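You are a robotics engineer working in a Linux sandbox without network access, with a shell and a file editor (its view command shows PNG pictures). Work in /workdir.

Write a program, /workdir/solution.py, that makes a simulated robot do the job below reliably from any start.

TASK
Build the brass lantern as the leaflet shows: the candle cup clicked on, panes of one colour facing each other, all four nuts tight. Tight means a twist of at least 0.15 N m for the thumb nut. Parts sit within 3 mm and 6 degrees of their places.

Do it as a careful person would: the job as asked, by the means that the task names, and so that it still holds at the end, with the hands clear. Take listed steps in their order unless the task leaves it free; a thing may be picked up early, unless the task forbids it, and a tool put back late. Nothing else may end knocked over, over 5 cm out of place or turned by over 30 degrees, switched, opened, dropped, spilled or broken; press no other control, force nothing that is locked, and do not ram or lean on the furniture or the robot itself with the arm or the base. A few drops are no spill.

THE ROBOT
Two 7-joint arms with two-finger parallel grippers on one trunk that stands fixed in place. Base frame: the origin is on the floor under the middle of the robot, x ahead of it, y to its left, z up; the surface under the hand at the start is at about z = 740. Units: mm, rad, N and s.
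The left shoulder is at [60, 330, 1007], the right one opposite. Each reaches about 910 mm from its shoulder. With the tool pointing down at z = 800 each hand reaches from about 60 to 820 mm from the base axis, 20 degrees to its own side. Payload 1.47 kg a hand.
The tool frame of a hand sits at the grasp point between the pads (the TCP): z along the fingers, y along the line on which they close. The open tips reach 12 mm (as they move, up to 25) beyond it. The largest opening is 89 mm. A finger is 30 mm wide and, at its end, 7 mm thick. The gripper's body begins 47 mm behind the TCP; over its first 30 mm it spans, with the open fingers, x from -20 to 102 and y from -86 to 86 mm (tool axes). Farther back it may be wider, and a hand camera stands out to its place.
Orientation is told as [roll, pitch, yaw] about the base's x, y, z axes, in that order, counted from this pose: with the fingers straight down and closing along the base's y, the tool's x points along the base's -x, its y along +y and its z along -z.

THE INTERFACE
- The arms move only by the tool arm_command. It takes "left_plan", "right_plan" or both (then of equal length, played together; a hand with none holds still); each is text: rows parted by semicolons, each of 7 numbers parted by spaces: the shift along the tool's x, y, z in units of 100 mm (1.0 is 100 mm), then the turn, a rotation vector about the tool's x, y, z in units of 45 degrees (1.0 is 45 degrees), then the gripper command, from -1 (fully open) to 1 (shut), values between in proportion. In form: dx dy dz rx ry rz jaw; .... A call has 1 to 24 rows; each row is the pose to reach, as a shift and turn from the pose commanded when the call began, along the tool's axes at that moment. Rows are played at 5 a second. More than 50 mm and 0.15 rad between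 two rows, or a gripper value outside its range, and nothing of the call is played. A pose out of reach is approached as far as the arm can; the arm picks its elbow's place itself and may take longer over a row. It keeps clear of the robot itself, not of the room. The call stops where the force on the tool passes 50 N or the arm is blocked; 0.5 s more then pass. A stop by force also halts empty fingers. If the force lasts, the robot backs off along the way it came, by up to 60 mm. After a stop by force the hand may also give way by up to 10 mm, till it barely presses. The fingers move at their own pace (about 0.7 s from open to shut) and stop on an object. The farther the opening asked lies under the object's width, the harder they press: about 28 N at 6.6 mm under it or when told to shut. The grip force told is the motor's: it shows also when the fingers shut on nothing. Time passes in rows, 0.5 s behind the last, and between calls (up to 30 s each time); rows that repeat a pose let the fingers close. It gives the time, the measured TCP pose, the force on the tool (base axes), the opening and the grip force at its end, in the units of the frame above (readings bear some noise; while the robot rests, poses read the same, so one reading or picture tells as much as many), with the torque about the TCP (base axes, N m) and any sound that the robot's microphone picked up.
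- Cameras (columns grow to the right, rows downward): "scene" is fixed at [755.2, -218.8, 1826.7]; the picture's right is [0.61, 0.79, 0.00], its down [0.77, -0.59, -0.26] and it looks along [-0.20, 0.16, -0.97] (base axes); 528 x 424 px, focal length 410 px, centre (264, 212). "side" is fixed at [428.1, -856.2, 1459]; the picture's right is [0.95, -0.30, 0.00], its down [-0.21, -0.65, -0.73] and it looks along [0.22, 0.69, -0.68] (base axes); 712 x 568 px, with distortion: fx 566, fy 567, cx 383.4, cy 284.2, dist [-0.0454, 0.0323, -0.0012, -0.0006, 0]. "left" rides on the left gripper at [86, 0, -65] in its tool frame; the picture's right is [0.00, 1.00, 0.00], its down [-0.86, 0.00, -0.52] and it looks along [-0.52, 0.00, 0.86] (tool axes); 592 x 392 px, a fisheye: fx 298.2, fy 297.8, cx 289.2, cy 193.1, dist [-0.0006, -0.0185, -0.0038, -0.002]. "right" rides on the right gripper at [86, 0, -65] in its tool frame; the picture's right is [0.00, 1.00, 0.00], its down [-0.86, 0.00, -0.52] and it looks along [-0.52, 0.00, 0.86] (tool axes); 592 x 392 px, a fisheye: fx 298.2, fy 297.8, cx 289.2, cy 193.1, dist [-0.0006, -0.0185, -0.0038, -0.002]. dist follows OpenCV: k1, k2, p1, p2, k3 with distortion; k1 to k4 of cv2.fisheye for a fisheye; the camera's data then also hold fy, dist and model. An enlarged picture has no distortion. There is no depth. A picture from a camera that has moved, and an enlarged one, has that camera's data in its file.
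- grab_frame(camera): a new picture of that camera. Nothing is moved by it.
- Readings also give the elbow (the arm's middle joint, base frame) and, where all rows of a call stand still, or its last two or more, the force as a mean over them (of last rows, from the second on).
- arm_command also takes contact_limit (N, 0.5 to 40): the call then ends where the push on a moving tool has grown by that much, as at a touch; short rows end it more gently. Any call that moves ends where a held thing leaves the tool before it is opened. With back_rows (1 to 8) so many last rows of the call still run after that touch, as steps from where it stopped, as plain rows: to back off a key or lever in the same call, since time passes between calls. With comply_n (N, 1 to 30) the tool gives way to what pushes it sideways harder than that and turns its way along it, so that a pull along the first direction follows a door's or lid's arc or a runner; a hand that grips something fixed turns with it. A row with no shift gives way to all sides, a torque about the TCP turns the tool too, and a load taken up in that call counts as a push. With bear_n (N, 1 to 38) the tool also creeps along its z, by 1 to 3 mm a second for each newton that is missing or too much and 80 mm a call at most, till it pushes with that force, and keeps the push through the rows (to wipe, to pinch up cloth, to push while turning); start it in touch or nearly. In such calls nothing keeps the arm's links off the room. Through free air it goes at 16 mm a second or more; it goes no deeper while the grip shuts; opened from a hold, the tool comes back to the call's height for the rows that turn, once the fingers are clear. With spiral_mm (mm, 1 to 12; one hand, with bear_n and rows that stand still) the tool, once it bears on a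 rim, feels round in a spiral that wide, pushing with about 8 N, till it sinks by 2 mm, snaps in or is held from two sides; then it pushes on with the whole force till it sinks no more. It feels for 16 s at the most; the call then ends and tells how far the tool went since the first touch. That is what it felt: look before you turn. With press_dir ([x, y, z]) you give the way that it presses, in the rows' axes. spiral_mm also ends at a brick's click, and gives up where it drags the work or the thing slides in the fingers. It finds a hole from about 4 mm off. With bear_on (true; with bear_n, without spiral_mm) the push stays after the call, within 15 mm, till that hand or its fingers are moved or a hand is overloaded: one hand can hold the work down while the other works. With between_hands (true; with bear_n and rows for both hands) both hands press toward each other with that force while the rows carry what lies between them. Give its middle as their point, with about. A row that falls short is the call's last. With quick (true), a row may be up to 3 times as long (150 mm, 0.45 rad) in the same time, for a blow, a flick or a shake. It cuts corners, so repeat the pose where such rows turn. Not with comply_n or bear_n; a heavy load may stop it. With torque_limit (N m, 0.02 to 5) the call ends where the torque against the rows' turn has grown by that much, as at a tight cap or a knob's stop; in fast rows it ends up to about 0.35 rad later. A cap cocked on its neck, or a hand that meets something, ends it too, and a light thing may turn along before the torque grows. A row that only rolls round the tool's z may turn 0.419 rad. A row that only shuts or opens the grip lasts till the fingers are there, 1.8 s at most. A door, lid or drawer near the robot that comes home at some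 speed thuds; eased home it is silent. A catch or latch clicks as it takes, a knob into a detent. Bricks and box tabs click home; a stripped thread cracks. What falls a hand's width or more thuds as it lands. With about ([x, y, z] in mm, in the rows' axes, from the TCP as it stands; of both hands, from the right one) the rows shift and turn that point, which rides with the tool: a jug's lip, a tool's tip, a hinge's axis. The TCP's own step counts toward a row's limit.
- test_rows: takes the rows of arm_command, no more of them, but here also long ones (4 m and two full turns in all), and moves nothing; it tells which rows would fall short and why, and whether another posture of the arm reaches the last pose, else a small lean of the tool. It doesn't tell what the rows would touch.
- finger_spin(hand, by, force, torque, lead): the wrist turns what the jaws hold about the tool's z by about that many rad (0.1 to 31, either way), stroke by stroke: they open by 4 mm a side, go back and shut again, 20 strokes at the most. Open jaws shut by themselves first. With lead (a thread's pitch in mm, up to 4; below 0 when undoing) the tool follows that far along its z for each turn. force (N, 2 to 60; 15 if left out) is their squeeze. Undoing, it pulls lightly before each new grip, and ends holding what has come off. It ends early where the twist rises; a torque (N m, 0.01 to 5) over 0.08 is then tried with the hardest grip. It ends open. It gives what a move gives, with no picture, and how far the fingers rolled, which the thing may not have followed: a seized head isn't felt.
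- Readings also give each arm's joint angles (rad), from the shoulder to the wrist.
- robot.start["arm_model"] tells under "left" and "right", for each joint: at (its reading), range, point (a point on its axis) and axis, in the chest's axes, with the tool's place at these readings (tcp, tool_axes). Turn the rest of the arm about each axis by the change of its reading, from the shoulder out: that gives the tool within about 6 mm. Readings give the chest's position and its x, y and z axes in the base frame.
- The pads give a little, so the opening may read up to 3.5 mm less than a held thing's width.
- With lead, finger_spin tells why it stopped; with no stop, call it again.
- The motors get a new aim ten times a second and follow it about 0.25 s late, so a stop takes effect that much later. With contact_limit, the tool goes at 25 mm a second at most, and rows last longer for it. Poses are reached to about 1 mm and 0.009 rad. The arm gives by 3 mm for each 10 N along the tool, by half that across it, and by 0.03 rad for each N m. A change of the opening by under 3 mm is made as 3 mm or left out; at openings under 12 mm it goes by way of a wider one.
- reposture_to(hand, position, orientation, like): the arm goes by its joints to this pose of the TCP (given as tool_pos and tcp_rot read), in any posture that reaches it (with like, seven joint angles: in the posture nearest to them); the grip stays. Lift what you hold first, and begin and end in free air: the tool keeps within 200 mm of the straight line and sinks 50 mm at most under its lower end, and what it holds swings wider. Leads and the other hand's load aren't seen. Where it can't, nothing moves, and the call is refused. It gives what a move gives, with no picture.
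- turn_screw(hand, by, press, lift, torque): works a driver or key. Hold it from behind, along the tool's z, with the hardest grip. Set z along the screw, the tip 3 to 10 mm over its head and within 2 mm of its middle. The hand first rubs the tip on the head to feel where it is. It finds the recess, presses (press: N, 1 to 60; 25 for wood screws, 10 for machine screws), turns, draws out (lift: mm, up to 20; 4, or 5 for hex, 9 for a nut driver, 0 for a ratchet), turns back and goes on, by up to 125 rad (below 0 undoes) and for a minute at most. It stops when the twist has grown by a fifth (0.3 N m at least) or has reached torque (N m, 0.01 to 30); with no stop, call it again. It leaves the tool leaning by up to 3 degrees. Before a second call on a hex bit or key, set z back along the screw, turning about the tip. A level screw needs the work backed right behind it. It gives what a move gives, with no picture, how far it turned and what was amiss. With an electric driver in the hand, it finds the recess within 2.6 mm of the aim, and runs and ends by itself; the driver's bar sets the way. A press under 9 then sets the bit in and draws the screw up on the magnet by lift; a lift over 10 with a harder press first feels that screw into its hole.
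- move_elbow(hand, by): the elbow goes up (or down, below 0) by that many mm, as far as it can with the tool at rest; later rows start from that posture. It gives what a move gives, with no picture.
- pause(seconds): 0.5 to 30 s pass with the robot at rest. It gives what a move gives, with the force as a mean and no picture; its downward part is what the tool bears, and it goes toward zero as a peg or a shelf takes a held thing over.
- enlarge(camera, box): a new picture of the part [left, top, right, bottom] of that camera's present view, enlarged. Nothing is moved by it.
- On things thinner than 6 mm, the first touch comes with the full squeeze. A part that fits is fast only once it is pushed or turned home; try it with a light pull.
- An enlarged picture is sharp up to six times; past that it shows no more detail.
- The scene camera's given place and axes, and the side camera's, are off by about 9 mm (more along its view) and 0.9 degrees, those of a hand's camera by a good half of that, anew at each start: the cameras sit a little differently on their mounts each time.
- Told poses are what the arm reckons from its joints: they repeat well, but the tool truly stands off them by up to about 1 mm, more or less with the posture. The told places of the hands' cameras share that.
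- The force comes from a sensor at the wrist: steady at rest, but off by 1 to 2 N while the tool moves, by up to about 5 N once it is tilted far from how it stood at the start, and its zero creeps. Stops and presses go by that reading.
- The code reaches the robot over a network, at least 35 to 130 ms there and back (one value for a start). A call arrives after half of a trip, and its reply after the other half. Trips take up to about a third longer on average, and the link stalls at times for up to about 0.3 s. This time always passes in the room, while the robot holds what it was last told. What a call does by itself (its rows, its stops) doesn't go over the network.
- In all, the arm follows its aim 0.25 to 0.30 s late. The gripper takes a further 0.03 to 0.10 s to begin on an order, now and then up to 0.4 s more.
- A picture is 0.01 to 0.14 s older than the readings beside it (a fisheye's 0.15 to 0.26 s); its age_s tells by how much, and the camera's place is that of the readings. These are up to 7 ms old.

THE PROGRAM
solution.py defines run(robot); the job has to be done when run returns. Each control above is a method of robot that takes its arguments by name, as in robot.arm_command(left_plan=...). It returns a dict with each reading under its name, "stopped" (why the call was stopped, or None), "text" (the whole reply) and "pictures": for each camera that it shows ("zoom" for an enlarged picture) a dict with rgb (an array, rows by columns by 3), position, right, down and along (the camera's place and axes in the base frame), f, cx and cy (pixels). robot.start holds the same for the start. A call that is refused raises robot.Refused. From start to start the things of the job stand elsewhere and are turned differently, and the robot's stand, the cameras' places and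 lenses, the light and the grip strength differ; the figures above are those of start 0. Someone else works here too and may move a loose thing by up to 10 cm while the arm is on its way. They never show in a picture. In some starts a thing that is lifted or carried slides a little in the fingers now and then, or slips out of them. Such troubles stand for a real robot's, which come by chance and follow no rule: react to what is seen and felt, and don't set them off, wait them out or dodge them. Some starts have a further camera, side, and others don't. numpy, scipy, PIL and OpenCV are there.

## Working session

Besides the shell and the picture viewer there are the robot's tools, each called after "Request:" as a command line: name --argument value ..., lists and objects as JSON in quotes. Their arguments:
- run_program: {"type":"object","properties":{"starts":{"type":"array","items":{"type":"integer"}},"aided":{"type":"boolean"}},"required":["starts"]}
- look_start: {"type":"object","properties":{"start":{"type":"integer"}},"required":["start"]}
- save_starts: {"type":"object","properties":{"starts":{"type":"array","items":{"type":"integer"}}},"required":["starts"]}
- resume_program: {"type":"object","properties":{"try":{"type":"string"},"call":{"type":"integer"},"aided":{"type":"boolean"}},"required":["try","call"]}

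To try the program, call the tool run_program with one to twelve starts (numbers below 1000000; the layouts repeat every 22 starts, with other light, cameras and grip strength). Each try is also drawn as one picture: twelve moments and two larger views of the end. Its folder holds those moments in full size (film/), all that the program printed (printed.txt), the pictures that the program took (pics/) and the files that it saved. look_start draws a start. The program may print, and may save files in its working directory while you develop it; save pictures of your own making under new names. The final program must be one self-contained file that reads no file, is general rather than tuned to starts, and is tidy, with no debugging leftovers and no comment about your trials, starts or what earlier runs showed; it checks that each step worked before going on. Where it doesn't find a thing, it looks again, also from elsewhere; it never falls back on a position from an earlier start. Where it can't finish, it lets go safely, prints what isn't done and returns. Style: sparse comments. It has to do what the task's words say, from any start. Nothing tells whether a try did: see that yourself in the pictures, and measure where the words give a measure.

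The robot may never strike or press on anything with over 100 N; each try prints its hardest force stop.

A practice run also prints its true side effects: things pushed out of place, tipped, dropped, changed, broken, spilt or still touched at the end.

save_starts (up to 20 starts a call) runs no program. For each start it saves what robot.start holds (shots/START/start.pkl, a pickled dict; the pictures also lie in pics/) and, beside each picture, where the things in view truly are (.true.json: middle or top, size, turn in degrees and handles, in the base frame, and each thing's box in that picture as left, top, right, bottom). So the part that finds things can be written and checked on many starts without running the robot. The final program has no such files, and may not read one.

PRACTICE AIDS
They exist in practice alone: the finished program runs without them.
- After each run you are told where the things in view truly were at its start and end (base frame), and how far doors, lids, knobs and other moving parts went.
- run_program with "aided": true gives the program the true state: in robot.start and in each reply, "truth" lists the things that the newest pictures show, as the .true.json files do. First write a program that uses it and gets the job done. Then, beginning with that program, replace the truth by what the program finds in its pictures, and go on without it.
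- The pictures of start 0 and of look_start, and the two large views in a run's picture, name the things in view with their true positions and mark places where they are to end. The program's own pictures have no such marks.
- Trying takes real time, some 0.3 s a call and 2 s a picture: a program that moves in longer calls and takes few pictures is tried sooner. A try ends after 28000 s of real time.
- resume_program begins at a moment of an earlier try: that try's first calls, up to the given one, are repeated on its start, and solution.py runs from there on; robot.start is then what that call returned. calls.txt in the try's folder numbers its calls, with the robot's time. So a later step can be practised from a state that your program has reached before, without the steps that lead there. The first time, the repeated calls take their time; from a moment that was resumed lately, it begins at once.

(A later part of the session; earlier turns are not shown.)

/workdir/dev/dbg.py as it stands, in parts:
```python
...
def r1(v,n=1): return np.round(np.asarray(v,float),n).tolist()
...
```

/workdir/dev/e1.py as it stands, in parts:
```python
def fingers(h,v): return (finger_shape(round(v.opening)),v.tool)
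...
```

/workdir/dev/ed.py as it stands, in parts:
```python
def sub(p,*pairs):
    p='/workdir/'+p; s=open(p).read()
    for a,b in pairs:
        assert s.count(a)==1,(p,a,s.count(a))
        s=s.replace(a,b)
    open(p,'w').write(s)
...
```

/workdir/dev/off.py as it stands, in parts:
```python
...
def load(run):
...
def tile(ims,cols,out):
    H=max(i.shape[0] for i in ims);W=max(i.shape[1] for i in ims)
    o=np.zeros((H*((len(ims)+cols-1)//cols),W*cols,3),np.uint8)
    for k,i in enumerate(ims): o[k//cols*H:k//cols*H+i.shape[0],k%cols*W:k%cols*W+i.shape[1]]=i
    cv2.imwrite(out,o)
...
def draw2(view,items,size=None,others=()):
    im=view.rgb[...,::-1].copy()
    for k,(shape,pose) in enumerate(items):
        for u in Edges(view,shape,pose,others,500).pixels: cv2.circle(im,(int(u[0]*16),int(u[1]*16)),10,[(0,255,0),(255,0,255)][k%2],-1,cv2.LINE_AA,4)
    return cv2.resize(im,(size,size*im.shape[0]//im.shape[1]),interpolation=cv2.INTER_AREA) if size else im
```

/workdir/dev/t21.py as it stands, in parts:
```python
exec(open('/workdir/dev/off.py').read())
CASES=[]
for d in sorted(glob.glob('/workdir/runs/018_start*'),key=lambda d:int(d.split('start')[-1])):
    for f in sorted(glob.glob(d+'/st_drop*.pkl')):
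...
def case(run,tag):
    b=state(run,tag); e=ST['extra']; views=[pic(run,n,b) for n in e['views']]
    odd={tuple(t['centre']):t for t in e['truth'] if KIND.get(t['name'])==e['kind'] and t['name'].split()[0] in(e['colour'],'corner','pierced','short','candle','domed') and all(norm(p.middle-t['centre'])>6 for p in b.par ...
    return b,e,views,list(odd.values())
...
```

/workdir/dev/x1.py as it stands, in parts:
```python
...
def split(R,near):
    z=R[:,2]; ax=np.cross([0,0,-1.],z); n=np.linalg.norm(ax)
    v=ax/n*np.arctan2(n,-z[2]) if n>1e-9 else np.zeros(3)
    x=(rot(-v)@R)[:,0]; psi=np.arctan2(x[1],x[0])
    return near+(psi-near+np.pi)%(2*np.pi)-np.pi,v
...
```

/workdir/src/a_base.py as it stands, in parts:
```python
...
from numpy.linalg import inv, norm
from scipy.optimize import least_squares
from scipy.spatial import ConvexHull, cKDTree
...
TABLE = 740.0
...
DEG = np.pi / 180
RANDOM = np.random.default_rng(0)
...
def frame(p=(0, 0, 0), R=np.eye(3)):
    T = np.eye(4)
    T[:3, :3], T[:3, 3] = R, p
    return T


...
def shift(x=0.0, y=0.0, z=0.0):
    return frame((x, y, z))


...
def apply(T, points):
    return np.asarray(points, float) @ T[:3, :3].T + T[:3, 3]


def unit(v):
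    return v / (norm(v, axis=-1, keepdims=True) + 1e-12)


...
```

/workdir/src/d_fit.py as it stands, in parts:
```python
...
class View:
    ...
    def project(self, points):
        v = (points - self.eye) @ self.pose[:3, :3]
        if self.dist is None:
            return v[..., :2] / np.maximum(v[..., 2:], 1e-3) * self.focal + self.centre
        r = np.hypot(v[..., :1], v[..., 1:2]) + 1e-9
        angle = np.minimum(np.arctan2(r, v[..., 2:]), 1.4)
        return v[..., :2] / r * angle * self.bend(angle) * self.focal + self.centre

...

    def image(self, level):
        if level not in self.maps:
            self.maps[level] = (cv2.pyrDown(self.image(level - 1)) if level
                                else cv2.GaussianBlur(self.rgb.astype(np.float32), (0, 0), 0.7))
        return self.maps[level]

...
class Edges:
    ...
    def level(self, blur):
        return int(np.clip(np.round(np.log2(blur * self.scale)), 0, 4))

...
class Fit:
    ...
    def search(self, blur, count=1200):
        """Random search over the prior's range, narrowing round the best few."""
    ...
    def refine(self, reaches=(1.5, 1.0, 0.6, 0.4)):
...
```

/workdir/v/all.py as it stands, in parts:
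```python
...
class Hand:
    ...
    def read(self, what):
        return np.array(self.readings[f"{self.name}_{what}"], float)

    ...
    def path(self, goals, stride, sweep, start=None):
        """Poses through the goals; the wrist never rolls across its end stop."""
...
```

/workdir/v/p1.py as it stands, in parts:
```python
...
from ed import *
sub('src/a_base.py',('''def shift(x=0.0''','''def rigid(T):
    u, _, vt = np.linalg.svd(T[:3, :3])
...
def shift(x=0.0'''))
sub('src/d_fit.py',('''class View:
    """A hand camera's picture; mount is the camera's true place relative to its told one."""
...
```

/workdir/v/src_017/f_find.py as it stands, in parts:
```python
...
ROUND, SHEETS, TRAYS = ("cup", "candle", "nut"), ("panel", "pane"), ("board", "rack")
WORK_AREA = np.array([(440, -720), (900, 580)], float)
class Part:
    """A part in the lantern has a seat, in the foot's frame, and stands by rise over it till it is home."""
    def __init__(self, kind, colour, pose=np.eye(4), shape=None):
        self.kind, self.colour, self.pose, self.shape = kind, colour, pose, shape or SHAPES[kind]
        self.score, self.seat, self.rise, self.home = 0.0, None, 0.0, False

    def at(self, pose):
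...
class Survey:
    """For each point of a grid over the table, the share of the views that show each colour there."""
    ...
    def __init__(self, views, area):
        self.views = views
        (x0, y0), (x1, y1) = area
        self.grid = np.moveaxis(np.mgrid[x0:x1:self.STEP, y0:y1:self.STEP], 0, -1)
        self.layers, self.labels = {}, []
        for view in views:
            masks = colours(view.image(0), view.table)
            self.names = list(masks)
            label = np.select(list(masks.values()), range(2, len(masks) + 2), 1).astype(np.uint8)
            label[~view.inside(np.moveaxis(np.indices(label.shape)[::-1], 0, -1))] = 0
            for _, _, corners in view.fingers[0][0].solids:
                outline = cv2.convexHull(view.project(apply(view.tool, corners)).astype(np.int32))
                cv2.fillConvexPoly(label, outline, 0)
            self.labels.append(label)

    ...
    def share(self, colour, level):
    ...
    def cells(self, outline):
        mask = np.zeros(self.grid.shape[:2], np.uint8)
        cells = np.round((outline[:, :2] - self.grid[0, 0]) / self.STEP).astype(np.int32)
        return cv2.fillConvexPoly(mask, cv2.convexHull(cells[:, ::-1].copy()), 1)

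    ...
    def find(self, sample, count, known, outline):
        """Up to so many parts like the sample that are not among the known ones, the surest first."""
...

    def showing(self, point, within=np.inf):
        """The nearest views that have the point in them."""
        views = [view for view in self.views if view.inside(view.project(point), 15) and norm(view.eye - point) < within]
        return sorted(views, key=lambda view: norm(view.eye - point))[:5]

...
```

View /workdir/v/o.jpg

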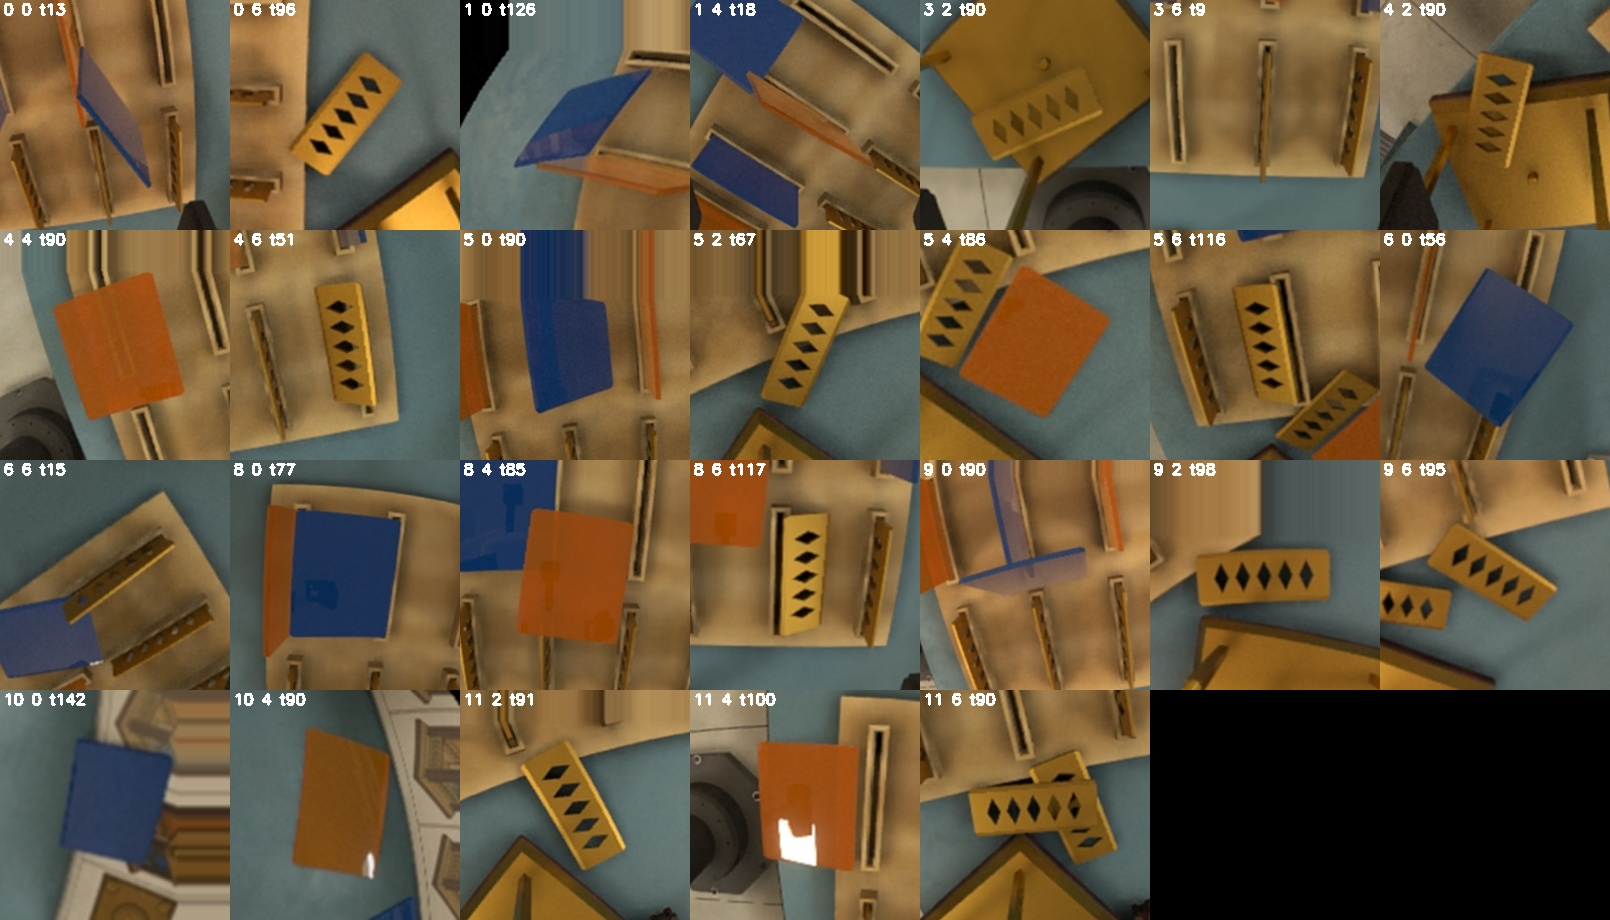

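```bash
cd /workdir; cat > v/p2.py <<'E'
import sys; sys.path.insert(0,'/workdir/dev')
from ed import *
sub('src/a_base.py',('from scipy.optimize','from scipy.ndimage import gaussian_filter, map_coordinates\nfrom scipy.optimize'))
sub('src/d_fit.py',('''    def image(self, level):''','''    def silhouette(self, shape, pose):
        mask = np.zeros(self.rgb.shape[:2], np.uint8)
        for _, _, corners in shape.solids:
            cv2.fillConvexPoly(mask, cv2.convexHull(self.project(apply(pose, corners)).round().astype(np.int32)), 1)
        return cv2.dilate(mask, np.ones((5, 5), np.uint8)) > 0

    def image(self, level):'''))
sub('src/f_find.py',('''            for _, _, corners in view.fingers[0][0].solids:
                outline = cv2.convexHull(view.project(apply(view.tool, corners)).astype(np.int32))
                cv2.fillConvexPoly(label, outline, 0)
''','''            label[view.silhouette(*view.fingers[0])] = 0
'''),
('''    def showing(self, point, within=np.inf):''','''    def unexplained(self, colour, known):
        """The shares of a colour at all levels, leaving out what the known parts show or hide."""
        rest = copy(self)
        rest.layers, rest.labels = {}, [label.copy() for label in self.labels]
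        for (view, label), part in product(zip(self.views, rest.labels), known):
            if part.kind not in TRAYS:
                label[view.silhouette(part.shape, part.pose) & ((label != self.names.index(colour) + 2) | (part.colour == colour))] = 0
        return np.dstack([rest.share(colour, level) for level in range(self.level(TABLE + 230))])

    def tumbled(self, sample, known, outline):
        """Parts like the sample in any pose, such as one that has come to lean on others."""
        volume, spacing = self.unexplained(sample.colour, known), np.array([self.STEP, self.STEP, self.RISE])
        origin, shape = np.r_[self.grid[0, 0], TABLE + 2], sample.shape
        points = shape.points[np.linspace(0, len(shape.points) - 1, 61).astype(int)] - shape.middle
        probes = np.vstack([points - 2.5 * unit(points), points + 7 * unit(points)])
        peaks = gaussian_filter(np.maximum(volume - 0.4, 0), shape.radius / 4 / spacing) * self.cells(outline)[..., None]
        found, enough = [], 0.25 * peaks.max()
        while len(found) < 3 and peaks.max() > enough:
            cell = np.array(np.unravel_index(peaks.argmax(), peaks.shape))
            peaks[norm(self.grid - self.grid[tuple(cell[:2])], axis=2) < shape.radius + 10] = 0
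            turns = Rotation.from_quat(RANDOM.normal(size=(8, 300, 4)).reshape(-1, 4))
            places = origin + cell * spacing + RANDOM.normal(size=(2400, 3)) * shape.radius / 5
            for width in np.geomspace(shape.radius / 6, 0.7, 14):
                at = places[:, None] + probes @ turns.as_matrix().transpose(0, 2, 1)
                shares = map_coordinates(volume, np.moveaxis((at - origin) / spacing, -1, 0), order=1, mode="nearest")
                match = shares @ np.repeat((1, -0.7), 61) / 61 - 0.03 * np.maximum(TABLE - 1 - at[:, :61, 2].min(1), 0)
                # Eight swarms narrow down apart from each other, so that look-alike poses survive.
                best = np.argsort(-match.reshape(8, -1))[:, :10] + 300 * np.arange(8)[:, None]
                leaders = [(frame(places[i], turns[i].as_matrix()) @ shift(*-shape.middle), match[i]) for i in best[:, 0]]
                noise = RANDOM.normal(size=(2400, 6)) * width * (np.arange(2400) % 30 > 0)[:, None]
                parents = np.repeat(best.ravel(), 30)
                places = places[parents] + noise[:, :3]
                turns = Rotation.from_rotvec(noise[:, 3:] * 2 / shape.radius) * turns[parents]
            views, rivals = self.showing(origin + cell * spacing), []
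            for pose, match in leaders if views else ():
                lean = min(200 / shape.radius, 8)
                fit = sample.at(pose).fit(views, known, (2.5, 2.5, 3, lean, lean, lean), pose @ frame(shape.middle))
                rivals.append(sample.at(fit.search(2.5, 400).refine((2.5, 1.5, 1)).pose))
                rivals[-1].score, rivals[-1].propped = (fit.score > 0.25) * (fit.score + 0.5 * match - 0.05), True
            found.append(max(rivals + [sample], key=lambda part: part.score))
        return found

    def showing(self, point, within=np.inf):'''),
('''        self.score, self.seat, self.rise, self.home = 0.0, None, 0.0, False
''','''        self.score, self.propped, self.seat, self.rise, self.home = 0.0, False, None, 0.0, False
'''))
E
python3 v/p2.py; cat > dev/t22.py <<'E'
__name__='x'; exec(open('/workdir/dev/t21.py').read())
kinds=sys.argv[1].split(','); part_of=sys.argv[2:] 
out={}; extra={}
for run,tag in CASES:
    if part_of and run.split('start')[1] not in part_of: continue
    b,e,views,odd=case(run,tag)
    if e['kind'] not in kinds: continue
    odd=[t for t in odd if all(norm(np.array(t['centre'])-c.middle)>12 for c in extra.get(run,[]))]
    b.parts+=extra.get(run,[])
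    if not odd or odd[-1]['centre'][2]<700: continue
    t=odd[-1]; c=np.array(t['centre']); t0=time.time()
    s=Survey(views,WORK_AREA); sample=Part(e['kind'],e['colour'])
    f1=s.find(sample,1,b.parts,b.outline); t1=time.time(); f2=s.tumbled(sample,b.parts,b.outline); t2=time.time()
    d=lambda p:'%.2f d%4.1f t%3.0f'%(p.score,norm(p.middle-c),np.arccos(np.clip(p.pose[2,2],-1,1))/DEG)
    best=max(f1+f2+[sample],key=lambda p:p.score); tb=np.arccos(np.clip(best.pose[2,2],-1,1))/DEG
    ok=norm(best.middle-c)<2.5 and min(abs(tb-t['tilt']),abs(180-tb-t['tilt']) if e['kind'] in('pane','panel','post','candle') else 99)<4
    print(run[9:],tag[4:],e['kind'],'t%d'%t['tilt'],'OK ' if ok else 'BAD','find',[d(p) for p in f1],'tumb',[d(p) for p in f2],'%.1f %.1f'%(t1-t0,t2-t1),'n',len(s.showing(c)),flush=True)
    if ok: extra.setdefault(run,[]).append(best); pickle.dump(best.pose,open(f'/workdir/runs/{run}/found_{tag}.pkl','wb'))
E
(python3 dev/t22.py pane,panel 0 1 3 4 5 > v/a.txt 2>&1 & python3 dev/t22.py pane,panel 6 8 9 10 11 > v/b.txt 2>&1; wait); cat v/a.txt v/b.txt
```

```text
0 0 pane t13 OK  find ['0.67 d 4.3 t  9'] tumb ['0.86 d 0.7 t168', '0.00 d401.0 t 84', '0.00 d365.1 t 65'] 0.8 2.6 n 4
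0 2 panel t0 OK  find ['0.61 d 1.6 t  3'] tumb ['0.00 d330.1 t 81', '0.59 d 2.5 t178', '0.00 d399.2 t 54'] 0.7 2.5 n 4
0 4 pane t3 OK  find ['0.73 d 0.9 t  3'] tumb ['0.61 d399.8 t 95', '0.00 d398.4 t 52', '0.48 d331.0 t 59'] 0.8 2.4 n 4
0 6 panel t96 OK  find ['0.95 d 1.6 t 83'] tumb ['0.90 d 1.7 t 82', '0.90 d 1.6 t 84', '0.00 d269.3 t 57'] 0.8 3.4 n 4
1 0 pane t126 OK  find ['0.41 d71.4 t  6'] tumb ['0.73 d 1.2 t122', '0.00 d614.1 t 60', '0.00 d91.6 t130'] 2.6 2.3 n 3
1 2 panel t5 BAD find ['0.71 d 2.4 t  1'] tumb ['0.68 d 4.0 t180', '0.87 d445.5 t120', '0.00 d281.5 t 17'] 0.7 2.5 n 4
1 4 pane t18 OK  find ['0.57 d149.6 t  5'] tumb ['0.45 d216.2 t 68', '0.50 d248.7 t 88', '0.79 d 1.1 t163'] 0.9 2.9 n 4
1 6 panel t6 BAD find ['0.67 d130.7 t  1'] tumb ['0.91 d375.3 t 36', '0.59 d 4.5 t167', '0.56 d376.8 t157'] 0.7 2.4 n 4
3 0 pane t2 OK  find ['0.89 d 0.7 t  1'] tumb ['0.87 d 0.7 t  1', '0.67 d264.2 t132', '0.63 d325.8 t 53'] 0.8 2.7 n 4
3 2 panel t90 BAD find [] tumb ['0.57 d503.1 t123', '0.00 d449.7 t128', '0.67 d410.0 t 81'] 2.7 2.3 n 4
3 4 pane t2 OK  find ['0.73 d 1.1 t  2'] tumb ['0.55 d251.5 t 98', '0.00 d251.9 t 89', '0.42 d222.9 t150'] 1.0 2.8 n 4
3 6 panel t9 OK  find ['0.61 d 5.4 t  2'] tumb ['0.00 d293.5 t 66', '0.62 d 2.2 t  9', '0.00 d160.4 t102'] 0.6 2.5 n 4
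4 2 panel t90 BAD find ['0.58 d222.5 t  1'] tumb ['0.39 d29.1 t 86', '0.77 d683.2 t113'] 1.2 2.2 n 4
4 4 pane t90 OK  find ['0.71 d 1.5 t 93'] tumb ['1.03 d 1.8 t 90', '0.49 d386.0 t 91', '0.00 d319.0 t 39'] 0.8 2.7 n 4
4 6 panel t51 BAD find ['0.66 d14.9 t  3'] tumb ['0.83 d 3.3 t130', '0.50 d273.2 t 82', '0.83 d 3.3 t130'] 0.7 3.4 n 4
5 0 pane t90 OK  find ['0.39 d38.1 t 90'] tumb ['0.86 d 1.5 t 89'] 3.6 1.5 n 4
5 2 panel t67 OK  find ['0.87 d 0.8 t112'] tumb ['0.86 d 0.9 t 66', '0.49 d418.5 t 53', '0.86 d 1.0 t115'] 0.7 3.1 n 4
5 4 pane t86 OK  find ['1.20 d 0.4 t 94'] tumb ['1.16 d 0.4 t 94', '1.07 d 0.5 t 86', '0.52 d372.8 t104'] 0.8 2.8 n 4
5 6 panel t116 OK  find ['0.68 d22.2 t  3'] tumb ['0.87 d 0.9 t115', '0.00 d364.6 t 45', '0.00 d434.4 t 61'] 0.7 2.4 n 4
6 0 pane t56 OK  find ['0.58 d18.9 t 88'] tumb ['1.03 d 1.0 t124', '1.03 d 0.9 t124'] 0.9 2.5 n 4
6 2 panel t4 OK  find ['0.64 d 2.0 t  1'] tumb ['0.40 d497.7 t108', '0.40 d467.0 t112', '0.46 d461.4 t115'] 0.7 2.1 n 4
6 4 pane t7 OK  find ['0.70 d 1.4 t  4'] tumb ['0.59 d256.8 t 92', '0.00 d228.9 t124', '0.43 d222.8 t124'] 0.8 2.8 n 4
6 6 panel t15 BAD find ['0.58 d 9.5 t  1'] tumb ['0.56 d215.4 t 89', '0.00 d240.7 t 17', '0.00 d250.3 t111'] 0.7 2.6 n 4
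8 0 pane t77 OK  find ['0.49 d27.0 t 89'] tumb ['1.18 d 1.0 t104', '1.18 d 1.0 t104'] 2.6 2.2 n 4
8 2 panel t0 OK  find ['0.67 d 1.5 t  1'] tumb ['0.46 d421.2 t 68', '0.45 d393.5 t 69', '0.45 d368.5 t104'] 0.7 2.0 n 4
8 4 pane t85 OK  find ['0.49 d30.0 t 89'] tumb ['1.01 d 1.0 t 85', '0.57 d293.2 t 91', '0.00 d238.7 t 50'] 1.1 2.9 n 4
8 6 panel t117 OK  find ['0.69 d19.8 t  3'] tumb ['0.90 d 0.9 t 64', '0.65 d198.6 t149', '0.90 d 0.8 t 64'] 0.7 3.1 n 4
9 0 pane t90 OK  find [] tumb ['1.02 d 1.2 t 90', '0.53 d26.3 t 88'] 3.6 2.3 n 4
9 2 panel t98 OK  find ['0.95 d 0.7 t 85'] tumb ['0.92 d 0.8 t 85', '0.50 d467.9 t 51', '0.65 d418.8 t 80'] 0.8 2.9 n 4
9 4 pane t3 BAD find ['0.60 d139.9 t  2'] tumb ['0.44 d247.3 t 56', '0.00 d223.4 t143', '0.51 d260.2 t 98'] 0.7 2.6 n 4
9 6 panel t95 OK  find ['0.96 d 1.7 t 86'] tumb ['0.91 d 1.8 t 95', '0.00 d332.3 t114', '0.91 d 1.8 t 95'] 0.7 3.2 n 4
10 0 pane t142 BAD find ['0.50 d18.2 t 11'] tumb ['0.82 d 2.5 t136', '0.52 d49.8 t167', '0.44 d273.6 t 96'] 1.9 2.4 n 2
10 4 pane t90 OK  find ['0.95 d 1.5 t 89'] tumb ['0.61 d338.3 t 83', '0.45 d234.6 t 73', '0.43 d231.9 t115'] 0.7 2.0 n 3
10 6 panel t6 BAD find ['0.70 d 3.4 t  1'] tumb ['0.43 d211.1 t101', '0.52 d210.4 t 99', '0.66 d 2.9 t179'] 0.7 2.8 n 4
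11 0 pane t4 OK  find ['0.92 d 1.2 t  4'] tumb ['0.88 d 1.3 t176', '0.38 d392.1 t 90', '0.00 d308.7 t 35'] 0.8 2.5 n 4
11 2 panel t91 OK  find ['0.91 d 1.7 t 89'] tumb ['0.89 d 1.8 t 90', '0.00 d334.0 t159', '0.87 d365.4 t111'] 0.8 2.7 n 4
11 4 pane t100 OK  find ['1.06 d 1.2 t 81'] tumb ['1.10 d 1.3 t 81', '0.42 d388.5 t 16', '0.00 d427.4 t133'] 0.8 2.6 n 4
11 6 panel t90 BAD find ['0.55 d28.8 t 91'] tumb ['0.61 d14.9 t 90', '0.60 d297.0 t 95', '0.42 d373.3 t113'] 1.4 2.7 n 4
```

```bash
cd /workdir; cat > dev/t23.py <<'E'
__name__='x'; exec(open('/workdir/dev/t21.py').read())
ims=[]
for a in sys.argv[1:]:
    run,tag='018_start'+a.split(':')[0],'drop'+a.split(':')[1]
    b,e,views,odd=case(run,tag)
    for k in range(int(tag[4:])):
        f=f'/workdir/runs/{run}/found_drop{k}.pkl'
        if os.path.exists(f):
            e0=pickle.load(open(f'/workdir/runs/{run}/st_drop{k}.pkl','rb'))['extra']; b.parts.append(Part(e0['kind'],e0['colour'],pickle.load(open(f,'rb'))))
    s=Survey(views,WORK_AREA); p=max(s.tumbled(Part(e['kind'],e['colour']),b.parts,b.outline),key=lambda p:p.score); c=p.middle
    print(a,r1(c),round(p.score,2),len(s.showing(c)))
    for v in s.showing(c)[:2]:
        u=v.project(c); r=int(90*300/norm(v.eye-c)); im=cv2.getRectSubPix(draw2(v,[(p.shape,p.pose)]),(2*r,2*r),tuple(map(float,u))); im=cv2.resize(im,(230,230),interpolation=cv2.INTER_CUBIC)
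        cv2.putText(im,a,(3,14),0,.5,(255,255,255),2); ims.append(im)
tile(ims,6,'/workdir/v/o.jpg')
E
python3 dev/t23.py 1:2 1:6 3:2 4:2 11:2 0:4 3:0 10:4 8:6
```

```text
1:2 [931.3, 548.2, 750.6] 0.89 0
1:6 [908.0, -134.4, 799.7] 0.92 1
3:2 [835.9, -208.1, 817.0] 0.7 2
4:2 [926.5, 461.7, 746.4] 0.73 1
11:2 [636.5, 90.5, 748.3] 0.89 4
0:4 [851.4, 285.2, 779.8] 0.51 2
3:0 [612.0, 369.8, 784.3] 0.87 4
10:4 [925.7, 370.1, 754.6] 0.61 0
8:6 [703.3, 194.8, 758.4] 0.9 4
```

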